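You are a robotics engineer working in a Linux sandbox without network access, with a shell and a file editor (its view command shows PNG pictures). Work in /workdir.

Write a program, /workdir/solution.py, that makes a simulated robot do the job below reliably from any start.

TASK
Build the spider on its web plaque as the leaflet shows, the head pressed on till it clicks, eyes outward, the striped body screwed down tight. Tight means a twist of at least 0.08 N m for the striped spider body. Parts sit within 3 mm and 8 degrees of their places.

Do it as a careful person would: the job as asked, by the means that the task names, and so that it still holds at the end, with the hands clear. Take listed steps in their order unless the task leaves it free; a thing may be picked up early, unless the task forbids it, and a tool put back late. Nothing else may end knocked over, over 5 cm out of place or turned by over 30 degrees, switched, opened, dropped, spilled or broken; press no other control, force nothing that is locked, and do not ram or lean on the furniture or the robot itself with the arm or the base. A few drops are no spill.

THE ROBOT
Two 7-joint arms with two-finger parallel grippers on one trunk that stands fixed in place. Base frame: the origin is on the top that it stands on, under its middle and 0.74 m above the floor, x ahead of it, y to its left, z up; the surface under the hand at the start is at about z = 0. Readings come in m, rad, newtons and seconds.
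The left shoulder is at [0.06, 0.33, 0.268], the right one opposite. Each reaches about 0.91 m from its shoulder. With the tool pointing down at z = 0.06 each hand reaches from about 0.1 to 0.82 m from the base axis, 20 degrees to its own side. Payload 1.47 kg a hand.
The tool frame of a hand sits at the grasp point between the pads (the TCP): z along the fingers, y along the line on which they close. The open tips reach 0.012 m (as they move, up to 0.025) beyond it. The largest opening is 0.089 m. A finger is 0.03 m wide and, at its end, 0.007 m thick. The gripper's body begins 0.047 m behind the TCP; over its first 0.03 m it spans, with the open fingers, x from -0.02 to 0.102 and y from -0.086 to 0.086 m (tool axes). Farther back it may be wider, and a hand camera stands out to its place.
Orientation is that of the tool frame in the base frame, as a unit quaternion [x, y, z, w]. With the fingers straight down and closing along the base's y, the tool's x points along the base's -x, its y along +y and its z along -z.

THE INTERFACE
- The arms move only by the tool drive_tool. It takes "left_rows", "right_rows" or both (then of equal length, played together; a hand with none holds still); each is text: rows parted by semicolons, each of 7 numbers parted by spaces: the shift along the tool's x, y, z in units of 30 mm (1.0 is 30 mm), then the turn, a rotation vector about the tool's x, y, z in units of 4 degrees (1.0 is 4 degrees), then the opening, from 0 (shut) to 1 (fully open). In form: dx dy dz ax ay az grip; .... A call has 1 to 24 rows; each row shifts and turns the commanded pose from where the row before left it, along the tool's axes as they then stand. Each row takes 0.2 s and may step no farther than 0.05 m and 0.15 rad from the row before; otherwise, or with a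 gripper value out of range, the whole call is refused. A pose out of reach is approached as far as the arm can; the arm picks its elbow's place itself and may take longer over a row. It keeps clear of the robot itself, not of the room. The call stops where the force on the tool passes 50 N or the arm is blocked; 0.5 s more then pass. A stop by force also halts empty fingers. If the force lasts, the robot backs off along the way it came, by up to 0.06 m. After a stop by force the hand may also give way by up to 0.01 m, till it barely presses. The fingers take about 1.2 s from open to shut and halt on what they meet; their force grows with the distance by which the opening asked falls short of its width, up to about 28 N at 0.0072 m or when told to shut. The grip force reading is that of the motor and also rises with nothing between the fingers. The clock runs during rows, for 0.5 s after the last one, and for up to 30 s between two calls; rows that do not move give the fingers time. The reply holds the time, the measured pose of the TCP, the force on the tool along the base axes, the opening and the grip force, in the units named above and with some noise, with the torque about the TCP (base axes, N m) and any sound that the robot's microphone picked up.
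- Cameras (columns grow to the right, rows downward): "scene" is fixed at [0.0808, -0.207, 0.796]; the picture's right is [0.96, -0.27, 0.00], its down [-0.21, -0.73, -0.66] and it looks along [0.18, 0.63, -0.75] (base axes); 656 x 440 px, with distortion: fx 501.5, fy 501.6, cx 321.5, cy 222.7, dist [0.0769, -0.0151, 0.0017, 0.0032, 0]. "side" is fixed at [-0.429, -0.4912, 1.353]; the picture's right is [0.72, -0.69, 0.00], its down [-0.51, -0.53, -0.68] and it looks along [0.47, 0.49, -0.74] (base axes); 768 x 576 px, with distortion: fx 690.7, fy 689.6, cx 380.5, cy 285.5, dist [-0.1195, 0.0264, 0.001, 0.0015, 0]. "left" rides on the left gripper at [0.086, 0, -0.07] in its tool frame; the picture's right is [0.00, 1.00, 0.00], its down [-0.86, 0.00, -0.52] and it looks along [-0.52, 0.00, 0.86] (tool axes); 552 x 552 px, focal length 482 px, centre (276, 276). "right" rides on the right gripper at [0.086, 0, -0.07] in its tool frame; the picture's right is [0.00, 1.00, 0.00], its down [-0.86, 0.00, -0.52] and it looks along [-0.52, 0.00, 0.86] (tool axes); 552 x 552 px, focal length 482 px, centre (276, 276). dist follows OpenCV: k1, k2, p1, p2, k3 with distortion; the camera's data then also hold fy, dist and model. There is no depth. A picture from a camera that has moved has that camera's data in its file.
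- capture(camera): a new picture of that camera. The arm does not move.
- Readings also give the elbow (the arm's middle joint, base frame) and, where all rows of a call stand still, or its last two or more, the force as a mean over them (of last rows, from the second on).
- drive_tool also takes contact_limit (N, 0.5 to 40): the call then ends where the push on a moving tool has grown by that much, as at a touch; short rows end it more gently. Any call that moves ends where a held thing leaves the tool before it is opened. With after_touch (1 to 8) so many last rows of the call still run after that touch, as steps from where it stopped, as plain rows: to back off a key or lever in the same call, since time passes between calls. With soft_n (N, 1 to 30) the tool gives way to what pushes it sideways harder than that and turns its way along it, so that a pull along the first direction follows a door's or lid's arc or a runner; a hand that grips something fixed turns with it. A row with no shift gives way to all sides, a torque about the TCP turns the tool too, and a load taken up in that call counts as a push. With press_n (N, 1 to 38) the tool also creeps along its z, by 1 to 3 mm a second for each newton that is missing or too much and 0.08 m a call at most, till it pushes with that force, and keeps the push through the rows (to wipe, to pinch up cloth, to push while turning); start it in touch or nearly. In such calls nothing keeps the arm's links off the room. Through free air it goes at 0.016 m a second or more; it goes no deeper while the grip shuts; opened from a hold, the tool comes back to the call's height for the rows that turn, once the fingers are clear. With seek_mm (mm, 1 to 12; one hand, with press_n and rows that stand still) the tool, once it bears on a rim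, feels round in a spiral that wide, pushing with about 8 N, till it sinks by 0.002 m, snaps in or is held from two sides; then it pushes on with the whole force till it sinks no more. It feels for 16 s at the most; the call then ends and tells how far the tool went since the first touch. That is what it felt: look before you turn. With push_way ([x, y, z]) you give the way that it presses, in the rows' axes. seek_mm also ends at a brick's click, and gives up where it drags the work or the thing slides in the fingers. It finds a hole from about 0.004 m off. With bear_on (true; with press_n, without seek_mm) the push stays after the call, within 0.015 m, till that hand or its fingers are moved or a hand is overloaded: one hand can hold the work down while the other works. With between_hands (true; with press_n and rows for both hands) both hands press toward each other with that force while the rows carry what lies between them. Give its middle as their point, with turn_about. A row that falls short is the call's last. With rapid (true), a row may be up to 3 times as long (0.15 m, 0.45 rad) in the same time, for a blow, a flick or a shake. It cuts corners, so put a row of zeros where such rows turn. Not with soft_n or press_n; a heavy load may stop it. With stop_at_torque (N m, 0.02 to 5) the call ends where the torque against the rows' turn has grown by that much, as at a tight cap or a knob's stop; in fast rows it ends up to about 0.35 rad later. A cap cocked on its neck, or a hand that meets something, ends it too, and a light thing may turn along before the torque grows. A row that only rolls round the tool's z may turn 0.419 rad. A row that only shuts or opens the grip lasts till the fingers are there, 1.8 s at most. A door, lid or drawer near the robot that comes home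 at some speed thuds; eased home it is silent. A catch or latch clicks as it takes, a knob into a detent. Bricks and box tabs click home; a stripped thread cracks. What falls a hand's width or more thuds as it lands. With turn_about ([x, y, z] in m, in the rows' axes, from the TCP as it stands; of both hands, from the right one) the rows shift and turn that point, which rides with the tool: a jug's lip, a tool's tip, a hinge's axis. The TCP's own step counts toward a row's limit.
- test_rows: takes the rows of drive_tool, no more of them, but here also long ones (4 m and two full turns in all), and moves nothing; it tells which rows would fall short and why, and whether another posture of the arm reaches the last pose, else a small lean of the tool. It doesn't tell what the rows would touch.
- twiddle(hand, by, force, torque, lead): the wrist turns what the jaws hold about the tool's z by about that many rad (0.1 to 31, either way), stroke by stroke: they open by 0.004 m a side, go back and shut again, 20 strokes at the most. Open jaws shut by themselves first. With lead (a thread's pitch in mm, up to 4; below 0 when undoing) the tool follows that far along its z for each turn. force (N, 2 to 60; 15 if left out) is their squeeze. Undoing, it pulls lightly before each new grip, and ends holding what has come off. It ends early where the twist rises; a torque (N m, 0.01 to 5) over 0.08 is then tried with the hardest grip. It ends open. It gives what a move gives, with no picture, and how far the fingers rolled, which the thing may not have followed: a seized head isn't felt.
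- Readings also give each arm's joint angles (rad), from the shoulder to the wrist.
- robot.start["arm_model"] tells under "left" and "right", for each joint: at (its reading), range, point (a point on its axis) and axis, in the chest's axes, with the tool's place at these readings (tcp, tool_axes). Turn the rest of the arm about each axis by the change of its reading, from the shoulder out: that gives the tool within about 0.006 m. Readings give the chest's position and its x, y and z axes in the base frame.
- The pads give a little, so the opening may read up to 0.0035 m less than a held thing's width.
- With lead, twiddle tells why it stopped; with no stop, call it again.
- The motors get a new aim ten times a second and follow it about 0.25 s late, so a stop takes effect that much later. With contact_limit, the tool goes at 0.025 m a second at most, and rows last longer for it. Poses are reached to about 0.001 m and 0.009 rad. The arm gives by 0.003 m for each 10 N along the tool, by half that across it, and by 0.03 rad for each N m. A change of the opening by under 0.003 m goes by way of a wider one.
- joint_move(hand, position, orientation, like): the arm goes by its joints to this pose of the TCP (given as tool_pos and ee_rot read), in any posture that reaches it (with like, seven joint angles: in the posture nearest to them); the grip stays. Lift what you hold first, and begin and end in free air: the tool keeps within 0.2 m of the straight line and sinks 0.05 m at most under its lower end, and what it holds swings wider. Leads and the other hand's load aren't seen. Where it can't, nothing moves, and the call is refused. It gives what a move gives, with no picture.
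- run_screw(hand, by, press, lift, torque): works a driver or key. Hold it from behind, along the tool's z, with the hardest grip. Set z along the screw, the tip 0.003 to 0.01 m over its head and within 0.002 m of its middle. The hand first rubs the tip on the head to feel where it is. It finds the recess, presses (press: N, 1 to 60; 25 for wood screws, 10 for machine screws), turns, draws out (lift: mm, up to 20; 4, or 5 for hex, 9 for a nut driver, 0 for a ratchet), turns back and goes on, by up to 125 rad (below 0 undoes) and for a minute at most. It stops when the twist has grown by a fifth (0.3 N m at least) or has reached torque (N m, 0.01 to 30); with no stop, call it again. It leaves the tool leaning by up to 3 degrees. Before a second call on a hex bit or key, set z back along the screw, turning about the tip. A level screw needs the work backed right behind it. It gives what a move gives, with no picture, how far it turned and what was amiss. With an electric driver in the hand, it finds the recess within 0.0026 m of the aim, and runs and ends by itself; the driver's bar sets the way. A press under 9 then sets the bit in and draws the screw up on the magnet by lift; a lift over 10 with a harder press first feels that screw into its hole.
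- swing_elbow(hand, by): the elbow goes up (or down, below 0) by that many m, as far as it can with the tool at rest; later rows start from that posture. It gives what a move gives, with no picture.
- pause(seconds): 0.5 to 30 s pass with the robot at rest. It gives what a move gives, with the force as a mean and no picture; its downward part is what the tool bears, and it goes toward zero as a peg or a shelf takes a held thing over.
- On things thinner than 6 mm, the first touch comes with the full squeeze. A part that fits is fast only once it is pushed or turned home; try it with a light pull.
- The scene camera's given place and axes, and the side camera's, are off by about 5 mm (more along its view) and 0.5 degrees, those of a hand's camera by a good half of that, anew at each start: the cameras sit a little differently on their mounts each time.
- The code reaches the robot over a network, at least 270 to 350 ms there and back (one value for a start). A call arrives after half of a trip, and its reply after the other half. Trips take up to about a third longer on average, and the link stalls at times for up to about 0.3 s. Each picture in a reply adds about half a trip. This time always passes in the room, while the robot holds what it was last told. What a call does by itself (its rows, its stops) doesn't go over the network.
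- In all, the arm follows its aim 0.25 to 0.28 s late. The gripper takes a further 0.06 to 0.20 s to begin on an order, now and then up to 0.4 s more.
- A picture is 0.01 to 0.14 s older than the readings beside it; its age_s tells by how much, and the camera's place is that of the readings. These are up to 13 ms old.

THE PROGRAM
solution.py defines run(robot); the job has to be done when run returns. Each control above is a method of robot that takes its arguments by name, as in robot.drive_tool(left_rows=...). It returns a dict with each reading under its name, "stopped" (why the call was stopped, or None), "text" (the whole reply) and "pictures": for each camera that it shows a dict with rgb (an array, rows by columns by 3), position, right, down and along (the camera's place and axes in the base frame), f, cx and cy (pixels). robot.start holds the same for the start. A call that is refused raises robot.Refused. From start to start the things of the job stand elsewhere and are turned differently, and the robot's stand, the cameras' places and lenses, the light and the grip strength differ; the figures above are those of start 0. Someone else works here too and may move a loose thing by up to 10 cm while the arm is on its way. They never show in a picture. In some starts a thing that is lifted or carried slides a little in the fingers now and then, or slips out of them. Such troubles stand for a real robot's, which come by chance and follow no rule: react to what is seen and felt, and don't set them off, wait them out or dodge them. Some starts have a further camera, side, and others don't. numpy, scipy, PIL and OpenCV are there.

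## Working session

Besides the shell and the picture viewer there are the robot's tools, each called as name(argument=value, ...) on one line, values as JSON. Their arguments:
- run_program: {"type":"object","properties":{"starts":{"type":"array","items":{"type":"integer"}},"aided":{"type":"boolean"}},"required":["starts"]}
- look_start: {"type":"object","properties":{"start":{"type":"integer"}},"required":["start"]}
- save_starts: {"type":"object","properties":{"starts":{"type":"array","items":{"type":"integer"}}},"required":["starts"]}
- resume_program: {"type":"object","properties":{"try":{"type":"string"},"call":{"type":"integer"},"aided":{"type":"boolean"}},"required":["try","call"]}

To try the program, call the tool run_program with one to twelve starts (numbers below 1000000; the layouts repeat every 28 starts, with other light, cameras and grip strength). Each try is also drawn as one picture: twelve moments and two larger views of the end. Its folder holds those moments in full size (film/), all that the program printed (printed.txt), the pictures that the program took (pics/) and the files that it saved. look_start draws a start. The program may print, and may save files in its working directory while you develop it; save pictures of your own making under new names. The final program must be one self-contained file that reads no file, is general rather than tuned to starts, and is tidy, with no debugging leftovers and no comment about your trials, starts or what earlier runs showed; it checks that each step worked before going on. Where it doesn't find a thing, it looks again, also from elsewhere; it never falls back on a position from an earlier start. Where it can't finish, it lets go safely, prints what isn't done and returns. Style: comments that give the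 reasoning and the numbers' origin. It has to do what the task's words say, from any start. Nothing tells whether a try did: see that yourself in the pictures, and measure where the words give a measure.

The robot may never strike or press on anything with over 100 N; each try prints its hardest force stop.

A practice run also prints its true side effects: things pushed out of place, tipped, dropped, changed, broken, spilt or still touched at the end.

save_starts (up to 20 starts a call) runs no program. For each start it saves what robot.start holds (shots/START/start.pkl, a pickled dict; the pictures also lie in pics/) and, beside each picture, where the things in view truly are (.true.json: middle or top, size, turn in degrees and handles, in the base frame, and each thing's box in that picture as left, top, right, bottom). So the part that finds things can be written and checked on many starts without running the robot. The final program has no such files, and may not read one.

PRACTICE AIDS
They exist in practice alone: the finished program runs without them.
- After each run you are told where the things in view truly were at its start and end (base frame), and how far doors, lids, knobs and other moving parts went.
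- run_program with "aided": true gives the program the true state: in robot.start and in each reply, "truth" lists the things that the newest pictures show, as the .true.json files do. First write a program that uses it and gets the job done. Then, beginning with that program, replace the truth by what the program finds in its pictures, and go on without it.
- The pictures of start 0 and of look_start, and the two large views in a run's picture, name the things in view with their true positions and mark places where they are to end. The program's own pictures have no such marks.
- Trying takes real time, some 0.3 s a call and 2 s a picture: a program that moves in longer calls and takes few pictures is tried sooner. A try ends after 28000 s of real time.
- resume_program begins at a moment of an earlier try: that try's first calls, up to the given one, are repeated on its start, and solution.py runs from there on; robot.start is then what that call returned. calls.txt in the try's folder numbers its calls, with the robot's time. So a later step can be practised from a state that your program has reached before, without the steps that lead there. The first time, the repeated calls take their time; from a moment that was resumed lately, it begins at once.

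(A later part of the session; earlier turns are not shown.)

```bash
cd /workdir && cat src/20_arm.py
```

```text
# ---------------------------------------------------------------------------------------------------------------
# Moving an arm
# ---------------------------------------------------------------------------------------------------------------

FULL_GAP = 0.089
ROW_SHIFT, ROW_TURN = 0.03, 4 * DEG
# The hand camera as given: it looks 31 degrees off the fingers.  Its x is the picture's right, its z the view.
CAMERA_MOUNT = shift(0.086, 0, -0.07) @ spin(y=-np.arctan2(0.517, 0.856)) @ spin(z=np.pi / 2)
# Joint moves do not end with the wrist (joint 6) nearly straight, nor pass through straight with a thing in the hand.
BENT = 0.22
# Nothing on the table stands higher than this, but for the spider's body once it is on.
TRAVEL_FLOOR = 0.05


def strain(q):
    """How much each posture is to be shunned: joints near their ends, twisted links, a wrist that is bent backward."""
    q = np.atleast_2d(q)
    return (4 * np.maximum(0.35 - joint_room(q), 0) + 0.5 * np.abs(q[:, 4]) + 0.3 * np.abs(q[:, 2])
            + 4 * np.maximum(0.5 - np.abs(q[:, 5]), 0) + 2.0 * (q[:, 5] < 0))


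class Arm:
    """One arm: plans its way round the room by joint moves, and makes short straight moves by rows."""

    def __init__(self, robot, hand, room):
        self.robot, self.hand, self.room = robot, hand, room
        self.chain = Chain(hand)
        self.other = None                 # the other Arm
        self.reading = robot.start
        self.halted = False               # whether the last call was stopped or fell short
        self.bias = np.zeros(3)           # where the hand camera's data put the tool, less where its reading does
        self.aim = self.tool              # rows go on from the commanded pose, which may be some mm off the measured
        self.opening = 1.0
        self.load = np.zeros((0, 4))      # what it holds, as spheres in the tool frame
        self.least_gap = -np.inf          # with the fingers nearer than this, the load is gone
        self.random = np.random.default_rng(0)

    def read(self, name):
        return self.reading[f"{self.hand}_{name}"]

    @property
    def q(self):
        return np.array(self.read("joint angles"))

    @property
    def tool(self):
        return pose(self.read("tool_pos") + self.bias, Rotation.from_quat(self.read("ee_rot")).as_rotvec())

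    def anchor(self, seen):
        """Take the tool to be where the latest picture has it: the two differ by about 1 mm, as the posture has it."""
        change = seen[:3, 3] - self.tool[:3, 3]
        self.bias = self.bias + change
        self.aim = shift(*change) @ self.aim

    @property
    def gap(self):
        return self.read("finger_gap")

    @property
    def force(self):
        return np.array(self.read("force"))

    def slack(self, q, gap=None, margin=10 * MM, things=None, load=None, floor=0.0):
        """For each posture, how much clearance is left over; below zero it comes too near to something.

        The hand needs `margin`.  The links need 15 mm from the room, as their shapes are only known to about 10 mm.
        """
        q = np.atleast_2d(q)
        if len(q) > 300:
            return np.concatenate([self.slack(q[i:i + 300], gap, margin, things, load, floor)
                                   for i in range(0, len(q), 300)])
        things = self.room.things if things is None else things
        in_hand = np.vstack([hand_spheres(self.gap if gap is None else gap), self.load if load is None else load])
        centres, radii, link = self.chain.spheres(q, in_hand)

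        def of(*links):
            chosen = np.isin(link, links)
            return centres[:, chosen], radii[chosen]

        theirs, their_radii, _ = self.other.chain.spheres(self.other.q, hand_spheres(self.other.gap))
        robot = np.vstack([self.room.mast, np.c_[theirs[0], their_radii]])
        left = [self.room.distance(*of(7), floor) - margin, self.room.distance(*of(6), 0.07) - max(margin, 8 * MM),
                self.room.distance(*of(2, 3, 4, 5), 0.07) - 15 * MM,
                nearest(*of(2, 3, 4, 5, 6, 7), robot[:, :3], robot[:, 3]) - 15 * MM,
                nearest(*of(4, 5, 6, 7), *of(0, 1)) - 12 * MM, nearest(*of(5, 6, 7), *of(2)) - 12 * MM,
                nearest(*of(7), *of(3, 4)) - 12 * MM, 0.3 * (joint_room(q) - 0.06)]
        if len(things):
            left.append(nearest(*of(7), things[:, :3], things[:, 3]) - margin)
        return np.min(left, 0)

    def _may_end(self, q):
        """Whether joint moves from here can end in each of these postures."""
        return (np.abs(q[..., 5]) > BENT) & ((q[..., 5] * self.q[5] > 0) | (len(self.load) == 0))

    def _clear(self, a, b, ends, **how):
        """Whether the straight way in joint space is clear.  Near the way's two ends the hand may be closer to things."""
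        way = np.linspace(a, b, int(np.abs(b - a).max() / 0.025) + 2)
        need = np.zeros(len(way))
        for end, spare in ends:
            need = np.minimum(need, spare + 0.03 * np.abs(way - end).max(1))
        coarse = slice(None, None, 6)
        return np.all(self.slack(way[coarse], **how) >= need[coarse]) and np.all(self.slack(way, **how) >= need)

    def route(self, goal, **how):
        """Postures to pass on the way to the goal (two trees grown toward each other), or None."""
        start = self.q
        ends = [(q, min(self.slack(q, **how)[0], 0) - MM) for q in (start, goal)]
        if self._clear(start, goal, ends, **how):
            return [goal]
        trees = [[[start]], [[goal]]]
        for attempt in range(500):
            here, there = trees[attempt % 2], trees[1 - attempt % 2]
            spread = 0.25 + attempt / 200
            sample = start + (goal - start) * self.random.random() + self.random.normal(0, spread, 7)
            if attempt < 8:               # rising from either end is the likeliest way out
                raised = self.chain.follow(here[0][0], shift(z=0.05 + 0.02 * attempt) @ self.chain.tool(here[0][0]))
                sample = sample if raised is None else raised[-1]
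            branch = min(here, key=lambda b: np.linalg.norm(b[-1] - sample))
            step = sample - branch[-1]
            new = branch[-1] + step * min(1, 0.9 / np.linalg.norm(step))
            if not self._may_end(new) or self.slack(new, **how)[0] < 0 or not self._clear(branch[-1], new, ends, **how):
                continue
            here.append(branch + [new])
            for twig in sorted(there, key=lambda b: np.linalg.norm(b[-1] - new))[:2]:
                if self._clear(new, twig[-1], ends, **how):
                    way = here[-1] + twig[::-1]
                    return self._shortened(way if attempt % 2 == 0 else way[::-1], ends, **how)
        return None

    def _shortened(self, way, ends, **how):
        out, i = [], 0
        while i < len(way) - 1:
            i = next(j for j in range(len(way) - 1, i, -1) if j == i + 1 or self._clear(way[i], way[j], ends, **how))
            out.append(way[i])
        return out

    def _pieces(self, a, b):
        """Cut a stretch up till joint_move takes it.

        The tool may stray 0.2 m from the line and sink 0.05 m, and what it holds has to turn by about the shortest way.
        """
        way = np.linspace(a, b, 13)
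        tools = [self.chain.tool(q) for q in way]
        at = np.array([T[:3, 3] for T in tools])
        stray = np.linalg.norm(at - np.linspace(at[0], at[-1], 13), axis=1).max()
        swing = gap_between(tools[0] @ pose(turn=turn_of(inverse(tools[0]) @ tools[-1]) / 2), tools[6])[1]
        if stray < 0.13 and at[:, 2].min() > min(at[0, 2], at[-1, 2]) - 0.035 and (swing < 0.3 or len(self.load) == 0):
            return [b]
        cut = min(way[2:-2], key=lambda q: np.linalg.norm(2 * q - a - b) + 100 * max(BENT - abs(q[5]), 0))
        return self._pieces(a, cut) + self._pieces(cut, b)

    def _stride(self, q, floor):
        """One joint move.  Close to the column the robot refuses these, but rows along the same way may do."""
        T = self.chain.tool(q)
        try:
            self._note(self.robot.joint_move(hand=self.hand, position=T[:3, 3].tolist(), like=q.tolist(),
                                             orientation=Rotation.from_matrix(T[:3, :3]).as_quat().tolist()),
                       shift(*self.bias) @ T)
            return not self.halted
        except self.robot.Refused:
            way, at = np.linspace(self.q, q, int(np.abs(q - self.q).max() / 0.4) + 2)[1:], self.q
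            stations = [shift(*self.bias) @ self.chain.tool(w) for w in way]
            for T in stations:
                at = at if at is None else self.clear_to(T, at, margin=3 * MM, floor=floor - 0.012)
            log("refused", self.q, q.round(2), self.slack(q), "rows:", at)
            return at is not None and all(self.move(T) for T in stations) and gap_between(self.tool, T)[0] < 0.01

    def travel(self, goal, floor=TRAVEL_FLOOR):
        """Bring the tool to where this posture has it.  False if there is no clear way or the robot does not take it."""
        for _ in range(3):
            way = self.route(goal, margin=12 * MM, floor=floor)
            if way is None:
                log("no route", self.q, goal.round(2))
                return False
            stops = [q for a, b in zip([self.q] + way, way) for q in self._pieces(a, b)]
            for q in stops:
                if not self._stride(q, floor):
                    return False
                if q is not stops[-1] and np.abs(self.q - q).max() > 0.15:
                    log("other posture", self.q, q.round(2))
                    break                 # the robot took another posture, so the rest of the way is planned anew
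            else:
                return True
        return False

    def options(self, poses, count=4, **how):
        """The easiest few clear postures, unlike each other, for any of these poses, as (posture, pose) pairs.

        Each pose comes with a cost, or with two: for a wrist that is bent forward and one that is bent backward.
        """
        sets = [self.chain.postures(shift(*-self.bias) @ T) for _, T in poses]
        q, which = np.vstack(sets + [np.zeros((0, 7))]), np.repeat(np.arange(len(sets)), [len(s) for s in sets])
        cost = np.linalg.norm((q - self.q) * [1, 1, .7, 1, .7, .7, .25], axis=1) + strain(q)
        cost += np.array([np.broadcast_to(extra, 2) for extra, _ in poses]).reshape(-1, 2)[which, (q[:, 5] < 0) * 1]
        cost[~self._may_end(q)] = np.inf
        order = np.argsort(cost)[:np.isfinite(cost).sum()]
        out = []
        for first in range(0, len(order), 120):
            batch = order[first:first + 120]
            slack = self.slack(q[batch], **how)
            for i in batch[slack >= 0][np.argsort((cost[batch] + 80 * np.maximum(0.012 - slack, 0))[slack >= 0])]:
                if all(np.abs(q[i] - other).max() > 0.4 for other, _ in out):
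                    out.append((q[i], poses[which[i]][1]))
                if len(out) == count:
                    return out
        return out

    def go(self, poses, floor=TRAVEL_FLOOR):
        """Go to whichever of these (cost, pose) pairs is easiest.  Returns the pose, or None."""
        return next((T for q, T in self.options(poses, margin=12 * MM, floor=floor) if self.travel(q, floor)), None)

    def clear_to(self, T, q=None, spare=0.0, **how):
        """The posture at T if the rows from the posture q (or from here) to T are clear, else None."""
        way = self.chain.follow(self.q if q is None else q, shift(*-self.bias) @ T)
        return way[-1] if way is not None and self.slack(way, **how).min() >= -spare else None

    def ways_in(self, poses, around, **how):
        """Ways to work at one of these (cost, pose) pairs, the easiest first.

        `around` gives for a pose those from which the hand comes and to which it leaves by rows.  Each way is the
        posture at the first of these, and the pose.
        """
        poses = sorted(poses, key=lambda p: np.min(p[0] + np.array([0, 2])))
        for first in range(0, len(poses), 12):
            for q, T in self.options(poses[first:first + 12], count=6, **how):
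                ends = [self.clear_to(other, q, **how) for other in around(T)]
                if all(end is not None for end in ends) and ends[0][5] * np.sign(q[5]) > BENT:
                    yield ends[0], T

    def enter(self, poses, around, **how):
        """Go to where one of these ways begins.  Gives its pose, or None."""
        ways = islice(self.ways_in(poses, around, **how), 6)
        return next((T for q, T in ways if self.travel(q) and self.clear_to(T, spare=4 * MM, **how) is not None), None)

    def _note(self, reply, aim=None):
        self.reading = reply
        self.halted = bool(reply["stopped"]) or "out of reach" in reply["text"]
        self.aim = self.tool if aim is None or self.halted else aim
        log_reply(reply, self)  # log
        if self.gap < self.least_gap:
            raise Slipped("it slipped out of the fingers")
        return reply

    def rows(self, T, step=0.03, turn=0.12):
        D = inverse(self.aim) @ T
        count = int(max(np.linalg.norm(D[:3, 3]) / step, np.linalg.norm(turn_of(D)) / turn, 0.01) - 1e-6) + 1
        count = min(count, 22)
        part = turn_of(D) / count
        return [np.r_[spin(*(part * k))[:3, :3].T @ D[:3, 3] / count / ROW_SHIFT, part / ROW_TURN, self.opening]
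                for k in range(count)]

    def _text(self, rows):
        return {f"{self.hand}_rows": "; ".join(" ".join(f"{v:.5f}" for v in row) for row in rows)}

    def drive(self, rows, aim=None, **how):
        return self._note(self.robot.drive_tool(**self._text(rows), **how), aim)

    def still(self, count=1):
        return [np.r_[np.zeros(6), self.opening]] * count

    def move(self, T, step=0.03, **how):
        """Straight to T.  True if nothing stopped it."""
        self.drive(self.rows(T, step), T, **how)
        return not self.halted

    def settle(self, T, within=0.6 * MM, tries=2):
        """Bring the measured pose onto T.  The joints move in steps of 0.1 degrees, so it can take a few nudges."""
        for attempt in range(tries):
            error = T @ inverse(self.tool)
            miss = T[:3, 3] - self.tool[:3, 3]
            if np.linalg.norm(miss * [1, 1, 0.4]) < within and np.linalg.norm(turn_of(error)) < 0.5 * DEG:
                return True
            gain = 1.0 if attempt == 0 else 0.7
            aim = spin(*(gain * turn_of(error))) @ self.aim
            aim[:3, 3] = self.aim[:3, 3] + gain * miss
            if not self.move(aim):
                break
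        return False

    def grip(self, gap):
        self.opening = float(np.clip(gap / FULL_GAP, 0, 1))
        return self.drive(self.still(), self.aim)

    def rest(self, seconds=0.5):
        return self._note(self.robot.pause(seconds=seconds), self.aim)
```

```bash
cd /workdir && cat src/30_fit.py src/35_parts.py
```

```text
# ---------------------------------------------------------------------------------------------------------------
# Pictures, and fitting known shapes to them
# ---------------------------------------------------------------------------------------------------------------

class Solid:
    """A convex piece of one colour."""

    def __init__(self, corners, colour):
        self.corners, self.colour = np.asarray(corners, float), colour
        self.planes = np.unique(ConvexHull(self.corners).equations.round(7), axis=0)

    def entry(self, eye, rays):
        """How far along each ray it is met; infinite where it is missed."""
        rate = rays @ self.planes[:, :3].T
        reach = -(self.planes[:, :3] @ eye + self.planes[:, 3]) / np.where(np.abs(rate) < 1e-12, 1e-12, rate)
        enter = np.where(rate < 0, reach, -np.inf).max(1)
        leave = np.where(rate >= 0, reach, np.inf).min(1)
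        return np.where((enter < leave) & (enter > 0), enter, np.inf)


def prism(profile, low, high):
    """Corners of an (x, z) profile drawn out along y."""
    return [(x, y, z) for x, z in profile for y in (low, high)]


def circle(x, y, radius, count=24):
    angles = np.arange(count) * 2 * np.pi / count
    return np.c_[x + radius * np.cos(angles), y + radius * np.sin(angles)]


def lathe(profile, count=36):
    """Corners of a (radius, z) profile turned about z."""
    return np.vstack([np.c_[circle(0, 0, r, count), np.full(count, z)] for r, z in profile])


class View:
    """One picture of a hand camera with its pose."""

    def __init__(self, picture, gap, correction=np.eye(4)):
        self.picture = picture  # log
        self.rgb = cv2.GaussianBlur(picture["rgb"].astype(np.float32), (0, 0), 0.6)
        self.focal, self.size = picture["f"], picture["rgb"].shape[0]
        self.centre = np.array([picture["cx"], picture["cy"]]) - 0.5      # pixel centres lie at whole numbers here
        axes = np.c_[picture["right"], picture["down"], picture["along"]]
        self.given = pose(picture["position"], Rotation.from_matrix(axes).as_rotvec())
        self.tool = self.given @ inverse(CAMERA_MOUNT)
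        self.gap = gap
        self.correct(correction)

    def correct(self, correction):
        self.camera = self.given @ correction
        self.eye = self.camera[:3, 3]
        tip, half = fingertip(self.gap), self.gap / 2
        self.free = np.ones((self.size, self.size), np.uint8)
        for side in (-1, 1):
            finger = [(x, side * (half + y), tip + z) for x in (-.016, .016)
                      for y, z in ((-.0003, .001), (.008, .001), (.014, -.012), (.016, -.05), (-.0003, -.05))]
            corners = self.project(apply(self.tool, finger)).astype(np.int32)
            cv2.fillConvexPoly(self.free, cv2.convexHull(corners), 0)

    def project(self, points, camera=None):
        local = apply(inverse(self.camera if camera is None else camera), points)
        return local[..., :2] / np.maximum(local[..., 2:], 1e-3) * self.focal + self.centre

    def rays(self, pixels):
        flat = (np.asarray(pixels, float) - self.centre) / self.focal
        return np.concatenate([flat, np.ones(flat.shape[:-1] + (1,))], -1) @ self.camera[:3, :3].T

    def on_level(self, pixels, z):
        rays = self.rays(pixels)
        return self.eye + rays * (z - self.eye[2]) / np.minimum(rays[..., 2:], -1e-3)

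    def shows(self, pixels, border=4):
        """Whether these pixels lie in the picture and not behind the fingers."""
        inside = np.all((pixels >= border) & (pixels < self.size - border), -1)
        at = np.clip(pixels, 0, self.size - 1).round().astype(int)
        return inside & (self.free[at[..., 1], at[..., 0]] > 0)

    def sample(self, pixels):
        flat = np.clip(pixels, 0, self.size - 1).reshape(-1, 2)
        values = [ndimage.map_coordinates(self.rgb[..., k], flat.T[::-1], order=1) for k in range(3)]
        return np.stack(values, -1).reshape(pixels.shape[:-1] + (3,))

    def across(self, pixels, normals, offsets):
        """Colours along each normal, averaged over 3 px sideways against the grain."""
        line = pixels[:, None] + offsets[None, :, None] * normals[:, None]
        sideways = (normals[:, ::-1] * [1, -1])[:, None]
        return np.mean([self.sample(line + k * sideways) for k in (-1, 0, 1)], 0)


def likeness(rgb, colour):
    """How much like this colour each pixel is.  Only ratios count, so that shadows and exposure matter little."""
    r, g, b = np.moveaxis(np.log(rgb + 6.0), -1, 0)
    return {"dark": lambda: -(r + g + b) / 3, "white": lambda: (g + b) / 2, "green": lambda: g - (2 * r + b) / 3,
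            "orange": lambda: r - (g + b) / 2, "purple": lambda: b - g}[colour]()


def best_offsets(score, offsets, reach):
    """For each row, where its peak lies (near ones are preferred) and how high it is."""
    peaks = (score[:, 1:-1] >= score[:, :-2]) & (score[:, 1:-1] > score[:, 2:]) & (np.abs(offsets[1:-1]) <= reach)
    best = (np.where(peaks, score[:, 1:-1], 0) * np.exp(-0.5 * (offsets[1:-1] / reach) ** 2)).argmax(1) + 1
    rows = np.arange(len(score))
    before, at, after = score[rows, best - 1], score[rows, best], score[rows, best + 1]
    fraction = np.clip(0.5 * (before - after) / np.minimum(before - 2 * at + after, -1e-9), -0.5, 0.5)
    return offsets[best] + fraction * (offsets[1] - offsets[0]), np.where(peaks[rows, best - 1], at, 0)


class Shape:
    """A thing made of convex solids.  It is matched by its outline and by the borders between its colours.

    The pivot is where it is held.  The spheres stand for it where clearances are worked out.
    """

    def __init__(self, solids, pivot, spheres=None):
        self.solids, self.pivot, self.spheres = solids, np.asarray(pivot, float), spheres
        self.corners = np.vstack([s.corners for s in solids])

    def spheres_at(self, T):
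        return np.c_[apply(T, self.spheres[:, :3]), self.spheres[:, 3]]

    def first_hit(self, view, T, pixels):
        """Which solid each pixel shows (-1 for none), and how far off."""
        eye, rays = apply(inverse(T), view.eye), view.rays(pixels) @ T[:3, :3]
        entry = np.array([s.entry(eye, rays) for s in self.solids])
        return np.where(np.isfinite(entry.min(0)), entry.argmin(0), -1), entry.min(0)

    def outline(self, view, T, spacing=3.0):
        """Points of the thing that lie on a visible border, the border's outward normals, and the colours within."""
        points, normals, owner = [], [], []
        for k, solid in enumerate(self.solids):
            flat = view.project(apply(T, solid.corners))
            ring = cv2.convexHull(flat.astype(np.float32), returnPoints=False).ravel()
            ring = np.r_[ring, ring[0]]
            sides = np.diff(flat[ring], axis=0)
            run = np.r_[0, np.cumsum(np.linalg.norm(sides, axis=1))]
            at = np.arange(spacing / 2, run[-1], max(spacing, run[-1] / 150))
            points.append(np.stack([np.interp(at, run, c) for c in solid.corners[ring].T], 1))
            normals.append(unit(sides[np.searchsorted(run, at) - 1][:, ::-1] * [1, -1]))
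            owner.append(np.full(len(at), k))
        points, normals, owner = np.vstack(points), np.vstack(normals), np.concatenate(owner)
        pixels = view.project(apply(T, points))
        colours = np.array([s.colour for s in self.solids] + [""])
        within, beyond = (self.first_hit(view, T, pixels + s * normals)[0] for s in (-0.7, 2.0))
        keep = (colours[within] == colours[owner]) & (colours[beyond] != colours[owner])
        keep &= view.shows(pixels) & view.shows(pixels + 2 * normals)
        return points[keep], normals[keep], colours[owner][keep]

    def match(self, view, T, reach):
        """Outline points, their normals, how far along these the picture's edge lies, and how sure that is."""
        points, normals, colours = self.outline(view, T)
        offsets = np.arange(-reach - 3, reach + 3.01, 0.5)
        rgb = view.across(view.project(apply(T, points)), normals, offsets)
        step = np.zeros(rgb.shape[:2])
        for colour in set(colours):
            like = likeness(rgb[colours == colour], colour)
            step[colours == colour, 4:-4] = like[:, :-8] - like[:, 8:]
        # The steepest change marks the edge; the colours 2 px to either side say whether it can be this thing's.
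        slope = np.linalg.norm(ndimage.gaussian_filter1d(rgb, 1.2, axis=1, order=1), axis=2)
        fits = ndimage.maximum_filter1d(np.clip(step / 0.25, 0, 1), 3, axis=1)
        level = ndimage.gaussian_filter1d(rgb.mean(2), 12, axis=1) + 15
        found, strength = best_offsets(slope / level * fits, offsets, reach)
        return points, normals, found, np.clip(strength / 0.06, 0, 1) * (strength > 0.015)


def moved(T, pivot, change):
    """T shifted and turned about a pivot, in its own axes."""
    return T @ shift(*pivot) @ pose(change[:3], change[3:]) @ shift(*-pivot)


def change_between(A, B, pivot):
    D = shift(*-pivot) @ inverse(A) @ B @ shift(*pivot)
    return np.r_[D[:3, 3], turn_of(D)]


def matches(shape, view, T, reach, blockers=()):
    """shape.match without the points that other things hide.  Gives points, normals, target pixels and weights."""
    points, normals, found, weight = shape.match(view, T, reach)
    pixels = view.project(apply(T, points))
    depth = apply(inverse(view.camera) @ T, points)[:, 2]
    keep = np.ones(len(points), bool)
    for other, place in blockers:
        for s in (-2, 2):
            keep &= other.first_hit(view, place, pixels + s * normals)[1] > depth + 0.03
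    return points[keep], normals[keep], (pixels + found[:, None] * normals)[keep], weight[keep]


def fit(shape, views, T, spread, reaches=(6, 4, 2.5, 2), prior=None, blockers=()):
    """Move T till the shape's marks lie on those in the pictures.

    `spread` tells how far the thing is expected to be from `prior`, along and about its own axes.  Returns the pose
    and the share of the marks that were found within a pixel.
    """
    prior = T if prior is None else prior
    for reach in reaches:
        found = [(view,) + matches(shape, view, T, reach, blockers) for view in views]
        weight = np.concatenate([f[4] for f in found])
        if len(weight) < 12:
            return T, 0.0

        def misses(place):
            return np.concatenate([np.sum((v.project(apply(place, p)) - at) * n, 1) for v, p, n, at, _ in found])

        for _ in range(3):
            miss = misses(T)
            J = np.stack([misses(moved(T, shape.pivot, 1e-5 * e)) - miss for e in np.eye(6)], 1) / 1e-5
            # Neighbouring marks err alike, so each counts as if it were good to 1.5 px only.
            w = weight / (1 + (miss / (0.3 * reach)) ** 2) / 1.5 ** 2
            stiff = 1 / np.square(spread)
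            step = np.linalg.solve(J.T @ (J * w[:, None]) + np.diag(stiff),
                                   -J.T @ (w * miss) - stiff * change_between(prior, T, shape.pivot))
            T = moved(T, shape.pivot, step)
    return T, float(np.mean((np.abs(misses(T)) < 1.0) * np.minimum(2 * weight, 1)))


# ---------------------------------------------------------------------------------------------------------------
# The kit.  Its sizes were measured by fitting these shapes to close pictures of the hand camera.
# ---------------------------------------------------------------------------------------------------------------

KNEE_RADIUS, KNEE_WIDTH = 7.5 * MM, 13 * MM
# The plaque's frame lies under its middle, with x toward the head's peg.
WEB_Z, WEB_RADIUS, HUB_Z, HUB_RADIUS, BOSS_Z, STUD_Z = np.array([8, 94, 20, 32, 30, 40]) * MM
SOCKET_RADIUS, SOCKET_SIDE, HEAD_PEG_X, HEAD_PEG_Z = np.array([24, 8.6, 48, 17]) * MM
# As on the leaflet: the short green legs take the middle sockets, the long orange ones those in front and behind.
SOCKETS = {"short": (78, 114, -78, -114), "long": (42, 150, -42, -150)}


def leg_shape(knee, foot, colour):
    """A bent bar with a round knee.  The frame lies under the peg, with x toward the foot; arguments in mm."""
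    hip, bend, knee, half = np.array([0, 16.8]), np.array([8.7, 16.8]), np.array(knee), 3.9

    def bar(a, b):
        angles = np.arctan2(*(b - a)[::-1]) + np.linspace(-np.pi / 2, np.pi / 2, 7)
        end = half * np.c_[np.cos(angles), np.sin(angles)]
        return np.vstack([b + end, a - end])

    along = unit([foot - knee[0], -knee[1]])
    side = half * np.array([-along[1], along[0]])
    heel = foot + half / along[1]
    toe = foot - half / along[1] + 2.6 * along[0] / along[1]
    shin = [knee + side, knee - side, (heel, 0), (toe, 2.6), (toe + 0.3, 1.3), (toe - 0.7, 0)]
    peg = [(x, z) for x in (-3.8, 3.8) for z in (0, hip[1])]
    solids = [Solid(np.array(prism(p, -4, 4)) * MM, "dark") for p in (peg, bar(hip, bend), bar(bend, knee), shin)]
    solids.append(Solid(prism(circle(*knee * MM, KNEE_RADIUS), -KNEE_WIDTH / 2, KNEE_WIDTH / 2), colour))
    joints = [np.array([x, 0, z]) * MM for x, z in ((0, 3), hip, bend, knee, (foot - 2, 3))]
    spheres = [beads(a, b, 5.3 * MM) for a, b in zip(joints, joints[1:])]
    return Shape(solids, joints[3], np.vstack(spheres + [np.r_[joints[3], 8.5 * MM]]))


def head_shape():
    """A ball on a flat foot; the eyes look along x."""
    skull = lathe(np.array([(9.6, 0), (13, 4.4), (13.9, 11.3), (13.3, 17.9), (9.8, 23.6), (5.2, 26.2), (.5, 27)]) * MM)
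    cap = lathe([(4.3 * MM * np.sin(a), 4.3 * MM * np.cos(a)) for a in np.linspace(0.25, 1.45, 5)], 16)
    eyes = [apply(shift(10.76 * MM, s * 5.23 * MM, 18.2 * MM) @ spin(z=s * 0.45) @ spin(y=1.15), cap) for s in (-1, 1)]
    return Shape([Solid(skull, "dark")] + [Solid(eye, "white") for eye in eyes], (0, 0, 12.5 * MM),
                 np.array([(0, 0, 13.2, 14.8), (10.8, 5.2, 18.2, 5.5), (10.8, -5.2, 18.2, 5.5)]) * MM)


def body_shape():
    """A ball on a flat foot, dark and orange by turns."""
    rings = np.array([(16.9, 0), (23.9, 7.1), (27.1, 15.4), (27.1, 18.4), (26.9, 24.5), (25.7, 27.4), (24.1, 30.6),
                      (20.7, 35.5), (16, 38.5), (12.8, 40.2), (1, 42)]) * MM
    cuts = (0, 2, 3, 5, 6, 7, 8, 10)
    return Shape([Solid(lathe(rings[a:b + 1]), "orange" if k % 2 else "dark")
                  for k, (a, b) in enumerate(zip(cuts, cuts[1:]))], (0, 0, 20 * MM),
                 np.c_[circle(0, 0, 7, 8), np.full((8, 2), (20.5, 21))] * MM)


# Radius and height of the middle of each of the body's bands.
BODY_BANDS = np.array([(24.6, 9), (27.1, 16.9), (27, 23), (24.9, 29), (22.4, 33), (18.3, 37), (9, 40.8)]) * MM
SHAPES = {"short": leg_shape((24.1, 29.9), 46.6, "green"), "long": leg_shape((30.1, 34.8), 59.4, "orange"),
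          "head": head_shape(), "body": body_shape()}
NAMES = {"short": "short leg", "long": "long leg", "head": "head", "body": "body"}


def socket_seat(degrees):
    return spin(z=degrees * DEG) @ shift(SOCKET_RADIUS, 0, WEB_Z)


HEAD_SEAT, BODY_SEAT = shift(HEAD_PEG_X, 0, WEB_Z), shift(z=BOSS_Z)


class Web:
    """The plaque, matched by its thin white lines: twelve spokes and three rings that sag between them."""

    pivot = np.array([0, 0, WEB_Z])

    def __init__(self):
        self.hub = Shape([Solid(lathe([(r, WEB_Z), (r, z)]), "grey") for r, z in
                          ((HUB_RADIUS + MM, HUB_Z), (13 * MM, BOSS_Z), (5 * MM, STUD_Z))], self.pivot)
        points, ahead = [], []
        for k in range(12):
            spoke = np.array([np.cos((15 + 30 * k) * DEG), np.sin((15 + 30 * k) * DEG), 0])
            for r in np.array([39, 43, 47, 58, 62, 66, 76, 80, 84]) * MM:        # between the crossings
                points.append(r * spoke)
                ahead.append((r + 0.1 * MM) * spoke)
            for r in np.array([52.8, 70.4, 88.0]) * MM:
                for t in np.linspace(-10, 10, 7) * DEG:
                    for out, u in ((points, t), (ahead, t + 0.001)):
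                        out.append(apply(spin(z=30 * k * DEG + u), [r * (1 - 0.158 * np.cos(6 * u)), 0, 0]))
        self.points, self.ahead = np.array(points) + self.pivot, np.array(ahead) + self.pivot

    def match(self, view, T, reach):
        pixels = view.project(apply(T, self.points))
        normals = unit((view.project(apply(T, self.ahead)) - pixels)[:, ::-1] * [1, -1])
        keep = view.shows(pixels, 8) & (self.hub.first_hit(view, T, pixels)[0] < 0)
        offsets = np.arange(-reach - 5, reach + 5.01, 0.5)
        green = view.across(pixels[keep], normals[keep], offsets)[..., 1]
        green = ndimage.gaussian_filter1d(green, 2.0, axis=1)
        # A line is brighter than the ground 3.5 px to both of its sides.
        ridge = np.log(green + 8) - np.log(np.maximum(np.roll(green, 7, 1), np.roll(green, -7, 1)) + 8)
        bulge = -np.gradient(np.gradient(ndimage.gaussian_filter1d(green, 2.0, axis=1), axis=1), axis=1)
        found, _ = best_offsets(np.maximum(bulge, 0) * (ndimage.maximum_filter1d(ridge, 5, axis=1) > 0.08), offsets, reach)
        strength = ridge[np.arange(len(found)), np.round((found - offsets[0]) * 2).astype(int)]
        return self.points[keep], normals[keep], found, np.clip(strength / 0.2, 0, 1) * (strength > 0.08)


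WEB = Web()


def calibrate(views, plaque):
    """The camera's true place on its mount and the plaque's pose, from views of the web from several sides."""
    def unpack(x):
        return pose(x[:3], x[3:6]), upright(x[6], x[7], 0, x[8])

    x = np.r_[np.zeros(6), plaque[:2, 3], heading(plaque)]
    # In each picture the web is first found on its own, wherever the faulty mount makes it seem to lie.
    seeming = [fit(WEB, [view], plaque, [.006] * 3 + [.02, .02, .05], (14, 9, 5, 3))[0] for view in views]
    for _ in range(2):
        found = [matches(WEB, view, T, 2.5) for view, T in zip(views, seeming)]

        def misses(x):
            correction, T = unpack(x)
            return np.concatenate([np.sqrt(w) * np.sum((view.project(apply(T, p), view.given @ correction) - at) * n, 1)
                                   for view, (p, n, at, w) in zip(views, found)] + [x[:3] / 0.005, x[3:6] / 0.005])

        result = least_squares(misses, x, loss="soft_l1", f_scale=0.5, x_scale=1e-3, max_nfev=30)
        x = result.x
        correction, plaque = unpack(x)
        for view in views:
            view.correct(correction)
        seeming = [plaque] * len(views)
    return correction, plaque, float(np.median(np.abs(result.fun)))
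```

```bash
cd /workdir && cat src/40_find.py
```

```text
# ---------------------------------------------------------------------------------------------------------------
# Finding things in a picture
# ---------------------------------------------------------------------------------------------------------------

def from_above(view, centre, half, step, z):
    """The level z round this centre as if seen from above: colours, where they are seen, and each cell's place."""
    ticks = np.arange(-half, half + step / 2, step)
    x, y = np.meshgrid(centre[0] + ticks, centre[1] + ticks)
    places = np.stack([x, y, np.full_like(x, z)], -1)
    pixels = view.project(places)
    return cv2.remap(view.rgb, pixels.astype(np.float32), None, cv2.INTER_LINEAR), view.shows(pixels), places


def table_steps(views, axis, measure):
    """Over the table top in cells of 4 mm: how well the colours 6 mm before and after each cell show a given step."""
    total, count = 0, 0
    for view in views:
        rgb, seen, places = from_above(view, (0.4, 0.3), 0.8, 4 * MM, 0.0)
        before, after = (np.mean([np.roll(rgb, s * k, 1 - axis) for k in (1, 2)], 0) for s in (1, -1))
        seen = ndimage.minimum_filter(seen & (np.linalg.norm(places - view.eye, axis=2) < 0.75), 5)
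        total, count = total + np.clip(measure(before, after), 0, 1) * seen, count + seen
    return total / np.maximum(count, 1), count > 0, places


def find_wall(views):
    """The y of the wall at the table's left end, where the wood gives way to something greyer; or None."""
    step, seen, places = table_steps(views, 1, lambda a, b: (likeness(a, "orange") - likeness(b, "orange")) / 0.1)
    on_table = seen & (places[..., 0] > 0) & (places[..., 0] < 0.68) & (places[..., 1] > SHOULDER["left"][1] + 0.1)
    length = on_table.sum(1)
    score = ndimage.gaussian_filter1d((step * on_table).sum(1) / (length + 10), 1.0)
    return places[score.argmax(), 0, 1] if score.max() > 0.35 else None


def find_leaflets(views):
    """Poses of the leaflets: their lower edges are lines of their width along which the wood gives way to paper."""
    step, seen, places = table_steps(views, 0, lambda a, b: np.minimum(
        (likeness(a, "orange") - likeness(b, "orange")) / 0.15, (likeness(b, "white") - likeness(a, "white")) / 0.25))
    votes = np.where(seen, step - 0.35, 0).astype(np.float32)
    half = round(LEAFLET_WIDTH / 2 / (4 * MM))
    across, along = np.meshgrid(np.arange(-10, 11), np.arange(-half, half + 1))
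    turns = np.arange(-8, 8.1, 1) * DEG
    lines = [np.maximum(1 - np.abs(across + along * np.tan(a)), 0).astype(np.float32) for a in turns]
    score = np.array([cv2.filter2D(votes, -1, line, borderType=cv2.BORDER_CONSTANT) for line in lines])
    score *= (places[..., 0] > 0.3) & (places[..., 0] < 0.68)
    found = []
    while score.max() > 12:
        a, j, i = np.unravel_index(score.argmax(), score.shape)
        found.append(upright(*places[j, i], turns[a]))
        score[:, max(j - 2 * half + 8, 0):j + 2 * half - 8] = 0
    return found


def plaque_direction(view, plaque):
    """The web repeats every 30 degrees.  Of the twelve ways, take the one that has dark sockets and a grey peg."""
    square = np.array([(x, y, HUB_Z - WEB_Z) for x in (-.003, 0, .003) for y in (-.003, 0, .003)])
    sockets = np.vstack([apply(socket_seat(a), square) for a in SOCKETS["short"] + SOCKETS["long"]])
    between = np.vstack([apply(socket_seat(a), square * [1, .4, 1]) for a in (-20, 0, 20, 60, 96, 132, 180, -132, -96, -60)])
    peg = square * [.5, .5, 0] + [HEAD_PEG_X, 0, HEAD_PEG_Z - MM]
    ways, scores = [plaque @ spin(z=30 * k * DEG) for k in range(12)], []
    for T in ways:
        dark, top, grey = (view.sample(view.project(apply(T, p))) for p in (sockets, between, peg))
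        scores.append((likeness(dark, "dark").mean() - likeness(top, "dark").mean(), -likeness(grey, "purple").mean()))
    total = np.sum((scores - np.mean(scores, 0)) / (np.std(scores, 0) + 0.01), 1)
    return ways[total.argmax()]


def find_plaque(view, blockers=()):
    """The web's pose, wherever it lies in this view, but for turns by 30 degrees; or None."""
    rgb, seen, places = from_above(view, view.on_level(view.centre, WEB_Z), 0.40, 4 * MM, WEB_Z)
    purple = np.where(seen, np.where(likeness(rgb, "purple") > 0.15, 1, -1), 0).astype(np.float32)
    radius = np.hypot(*np.mgrid[-28:29, -28:29]) * 4 * MM
    disc = ((radius > HUB_RADIUS) & (radius < WEB_RADIUS - 6 * MM)) * 1.0 - (radius > WEB_RADIUS + 4 * MM) * (radius < .112)
    score = cv2.filter2D(purple + seen * 0.5, -1, (disc - 1.0 * (radius < HUB_RADIUS - 6 * MM)).astype(np.float32))
    best = (None, 0.0)
    for _ in range(3):
        peak = np.unravel_index(score.argmax(), score.shape)
        if score[peak] < 0.25 * np.sum(disc > 0):
            break
        score[np.linalg.norm(places - places[peak], axis=2) < 0.05] = 0
        # Slide and turn the web over the thin bright lines there.
        rgb, seen, _ = from_above(view, places[peak], 0.115, MM, WEB_Z)
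        green = np.log(rgb[..., 1] + 8)
        lines = np.minimum(cv2.morphologyEx(green, cv2.MORPH_TOPHAT, np.ones((5, 5))), 0.4) * seen
        lines = cv2.GaussianBlur(lines, (0, 0), 1.3)
        turns = np.arange(0, 30, 1.5) * DEG
        cells = [np.round(apply(spin(z=a), WEB.points)[:, :2] / MM).astype(int) + 115 for a in turns]
        votes = np.array([sum(lines[j - 24:j + 25, i - 24:i + 25] for i, j in c) for c in cells])
        a, j, i = np.unravel_index(votes.argmax(), votes.shape)
        T = upright(*(places[peak][:2] + (np.array([i, j]) - 24) * MM), 0, turns[a])
        T, share = fit(WEB, [view], T, [.004, .004, .006, .01, .01, .05], (6, 4, 2.5), blockers=blockers)
        if share > best[1]:
            best = (T, share)
        if share > 0.7:
            break
    return best[0] if best[1] > 0.55 else None


def scale_at(view, point):
    """Pixels to the metre at this point."""
    return view.focal / max(apply(inverse(view.camera), point)[2], 0.05)


def beyond_wood(view, colour):
    """How much more of this colour each pixel has than the wood, which fills most of any picture."""
    like, wood = likeness(view.rgb, colour), (likeness(view.rgb, "orange") > 0.2) & (view.free > 0)
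    return (like - np.median(like[wood] if wood.any() else like)) * view.free


def colour_spots(view, colour, size, least, most):
    """Pixels in the middle of patches of this colour that are between `least` and `most` times this size across.

    Wood in shadow is more orange than wood in the light, so several thresholds are tried.
    """
    excess, found = cv2.GaussianBlur(beyond_wood(view, colour), (0, 0), 0.7), []
    for threshold in {"orange": (0.27, 0.4, 0.55), "green": (0.2, 0.35)}[colour]:
        mask = ndimage.binary_opening(excess > threshold, np.ones((2, 2))).astype(np.uint8)
        for border in cv2.findContours(mask, cv2.RETR_EXTERNAL, cv2.CHAIN_APPROX_SIMPLE)[0]:
            middle, radius = cv2.minEnclosingCircle(border)
            across = size * scale_at(view, view.on_level(middle, 0.025))
            area = cv2.contourArea(cv2.convexHull(border))
            if least < 2 * radius / across < most and area > 0.35 * (least * across) ** 2:
                found.append((area / (np.pi * radius ** 2), np.array(middle), across))
    spots = []
    for _, middle, across in sorted(found, key=lambda f: -f[0]):      # the roundest first
        if all(np.linalg.norm(middle - other) > 0.5 * across for other in spots):
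            spots.append(middle)
    return spots


def head_spots(view):
    """Pixels where a ball of the head's size is darker than what lies just outside its rim, nearly all round."""
    pixels = np.moveaxis(np.mgrid[0:view.size:2, 0:view.size:2], 0, -1)[..., ::-1]
    centres = view.on_level(pixels, SHAPES["head"].pivot[2])
    sight = unit(centres - view.eye)
    right = unit(np.cross(view.camera[:3, 1], sight))
    down = np.cross(sight, right)
    red = cv2.GaussianBlur(np.log(view.rgb[..., 0] + 6), (0, 0), 0.8)

    def ring(radius):
        return np.array([cv2.remap(red, view.project(centres + x * right + y * down).astype(np.float32), None,
                                   cv2.INTER_LINEAR, borderMode=cv2.BORDER_REPLICATE) for x, y in circle(0, 0, radius, 14)])

    inner, outer, middle = ring(11.5 * MM), ring(16.5 * MM), ring(6 * MM)
    rim = np.sort(np.clip(outer - inner, -0.1, 0.5), 0)[3:].mean(0)        # the eyes may spoil three of the fourteen
    filled = np.clip(np.median(outer, 0) - np.sort(middle, 0)[7], 0, 0.5)
    score = cv2.GaussianBlur(np.minimum(rim, filled), (0, 0), 1.0) * view.shows(pixels)
    score *= np.linalg.norm(centres - view.eye, axis=2) < 0.7
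    peaks = np.argwhere((score == ndimage.maximum_filter(score, 15)) & (score > 0.2))
    return [pixels[j, i] for j, i in sorted(peaks, key=lambda p: -score[tuple(p)])[:3]]


def spots_of(kind, view):
    """Pixels at which the pivot of a part of this kind may be."""
    if kind in SOCKETS:
        return colour_spots(view, SHAPES[kind].solids[-1].colour, 2 * KNEE_RADIUS, 0.7, 2.0)
    return head_spots(view) if kind == "head" else colour_spots(view, "orange", 54 * MM, 0.6, 1.4)


def telltale(kind, view, near):
    """A map of the picture that is high on this kind's marks, and the marks: places, outward normals, weights."""
    shape = SHAPES[kind]
    r, _, b = np.moveaxis(np.log(view.rgb + 6), -1, 0)
    if kind == "head":                    # the eyes are small, and bluer than both the head and the wood
        width = int(11 * MM * scale_at(view, near)) | 1
        look = np.minimum(cv2.morphologyEx(b, cv2.MORPH_TOPHAT, np.ones((width, width))), 0.8)
        look = cv2.morphologyEx(look, cv2.MORPH_OPEN, np.ones((width // 4 | 1,) * 2))      # without the rim's sheen
        places = np.vstack([eye.corners[16:48:2] for eye in shape.solids[1:]])
        return look, places, unit(places - shape.pivot), np.ones(len(places))
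    if kind == "body":                    # the stripes, less the dark bands between them
        bands = [(r, z, 1 if k % 2 else -1) for k, (r, z) in enumerate(BODY_BANDS)]
        places = lathe([band[:2] for band in bands], 20)
        look = np.clip(beyond_wood(view, "orange"), -0.3, 0.5)
        return look, places, unit(places - shape.pivot), np.repeat([band[2] for band in bands], 20)
    width = int(16 * MM * scale_at(view, near)) | 1          # a bar is narrow, and darker and greyer than its ground
    dents = cv2.morphologyEx(np.maximum(r, b) + 0.7 * np.abs(r - b), cv2.MORPH_BLACKHAT, np.ones((width, width)))
    places = shape.spheres[np.linalg.norm(shape.spheres[:, :3] - shape.pivot, axis=1) > 10 * MM, :3]
    return cv2.GaussianBlur(np.minimum(dents, 0.7), (0, 0), width / 10), places, 0 * places, np.ones(len(places))


def likely_poses(kind, views, centres, turns, count):
    """The best few poses, unlike each other, with the pivot at one of these centres and one of these rotations."""
    pivot, score = SHAPES[kind].pivot, 0
    for view in views:
        look, places, normals, weights = telltale(kind, view, centres[0])
        pixels = view.project(centres[:, None, None] + (places - pivot) @ turns.transpose(0, 2, 1))
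        values = ndimage.map_coordinates(look, [pixels[..., 1], pixels[..., 0]], order=1, mode="nearest")
        facing = normals @ turns.transpose(0, 2, 1) @ unit(view.eye - centres[0])
        usable = view.shows(pixels) & (facing > (0.15 if kind == "body" else -0.15))
        score = score + np.where(usable, values, 0.3 * values[usable].mean() if usable.any() else 0) @ weights
    chosen = []
    for i in np.argsort(-score.max(0)):
        if len(chosen) < count and all(np.trace(turns[i].T @ T[:3, :3]) < 1 + 2 * np.cos(25 * DEG) for T in chosen):
            T = np.eye(4)
            T[:3, :3], T[:3, 3] = turns[i], centres[score[:, i].argmax()] - turns[i] @ pivot
            chosen.append(T)
    return chosen


def around(centre, reach, step):
    """A level grid of places round a centre."""
    ticks = np.arange(-reach, reach + step / 2, step)
    return centre + np.array([(x, y, 0) for x in ticks for y in ticks])


# How far a standing part may be from a first guess.  A leg may have one end or both on a holder's 4 mm plate.
STANDING = {"short": [.005, .005, .003, .01, .06, .15], "long": [.005, .005, .003, .01, .06, .15],
            "head": [.005, .005, .002, .01, .01, .2], "body": [.005, .005, .002, .01, .01, .001]}


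def best_fit(kind, views, guesses, spread, blockers):
    """The best of the fits that start from these guesses, and the share of its outline that fits."""
    scale = scale_at(views[-1], apply(guesses[0], SHAPES[kind].pivot))
    first = float(np.clip((2 if kind == "body" else 3.5) * MM * scale, 4, 12))
    return max((fit(SHAPES[kind], views, T, spread, (first, first * 0.6, 3, 2), blockers=blockers) for T in guesses),
               key=lambda found: found[1])


def fit_resting(kind, view, spot, blockers=()):
    """The pose of a part that rests on the table with its pivot near this pixel, and the share that fits."""
    pivot, turns = SHAPES[kind].pivot, about(2, np.arange(0, 360, 4) * DEG)
    centre = view.on_level(spot, pivot[2])
    if kind == "body":
        guesses = likely_poses(kind, [view], around(centre, 14 * MM, MM), turns[:1], 1)
    elif kind == "head":
        guesses = likely_poses(kind, [view], around(centre, 7.5 * MM, 1.5 * MM), turns, 2)
        guesses += likely_poses(kind, [view], centre[None], turns, 1)
    else:                                 # from above, a leg looks much the same either way round
        guesses = likely_poses(kind, [view], around(centre, 2 * MM, 2 * MM), turns, 1)
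        guesses.append(moved(guesses[0], pivot, [0, 0, 0, 0, 0, np.pi]))
    found = [best_fit(kind, [view], guesses, STANDING[kind], blockers)]
    if kind in SOCKETS and found[0][1] < 0.7:
        for side in (-1, 1):
            guesses = likely_poses(kind, [view], around(view.on_level(spot, KNEE_WIDTH / 2), 2 * MM, 2 * MM),
                                   turns @ spin(x=side * np.pi / 2)[:3, :3], 1)
            found.append(best_fit(kind, [view], guesses, [.005, .002, .005, .06, .15, .06], blockers))
    return max(found, key=lambda f: f[1])


def fit_anyhow(kind, views, spots, blockers=()):
    """The pose of a part that lies in any way, from its pivot's pixels in several views, and the share that fits."""
    across = [np.eye(3) - np.outer(ray, ray) for ray in (unit(v.rays(spot)) for v, spot in zip(views, spots))]
    centre = np.linalg.lstsq(np.vstack(across), np.concatenate([A @ v.eye for A, v in zip(across, views)]), rcond=None)[0]
    steps, count = {"body": ((-4, 0, 4), 800), "head": ((-2.5, 0, 2.5), 4000)}.get(kind, ((0,), 30000))
    centres = centre + np.array(list(product(steps, repeat=3))) * MM
    guesses = likely_poses(kind, views, centres, Rotation.random(count, 0).as_matrix(), 5)
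    return best_fit(kind, views, guesses, [.005] * 3 + [.3] * 3, blockers)
```

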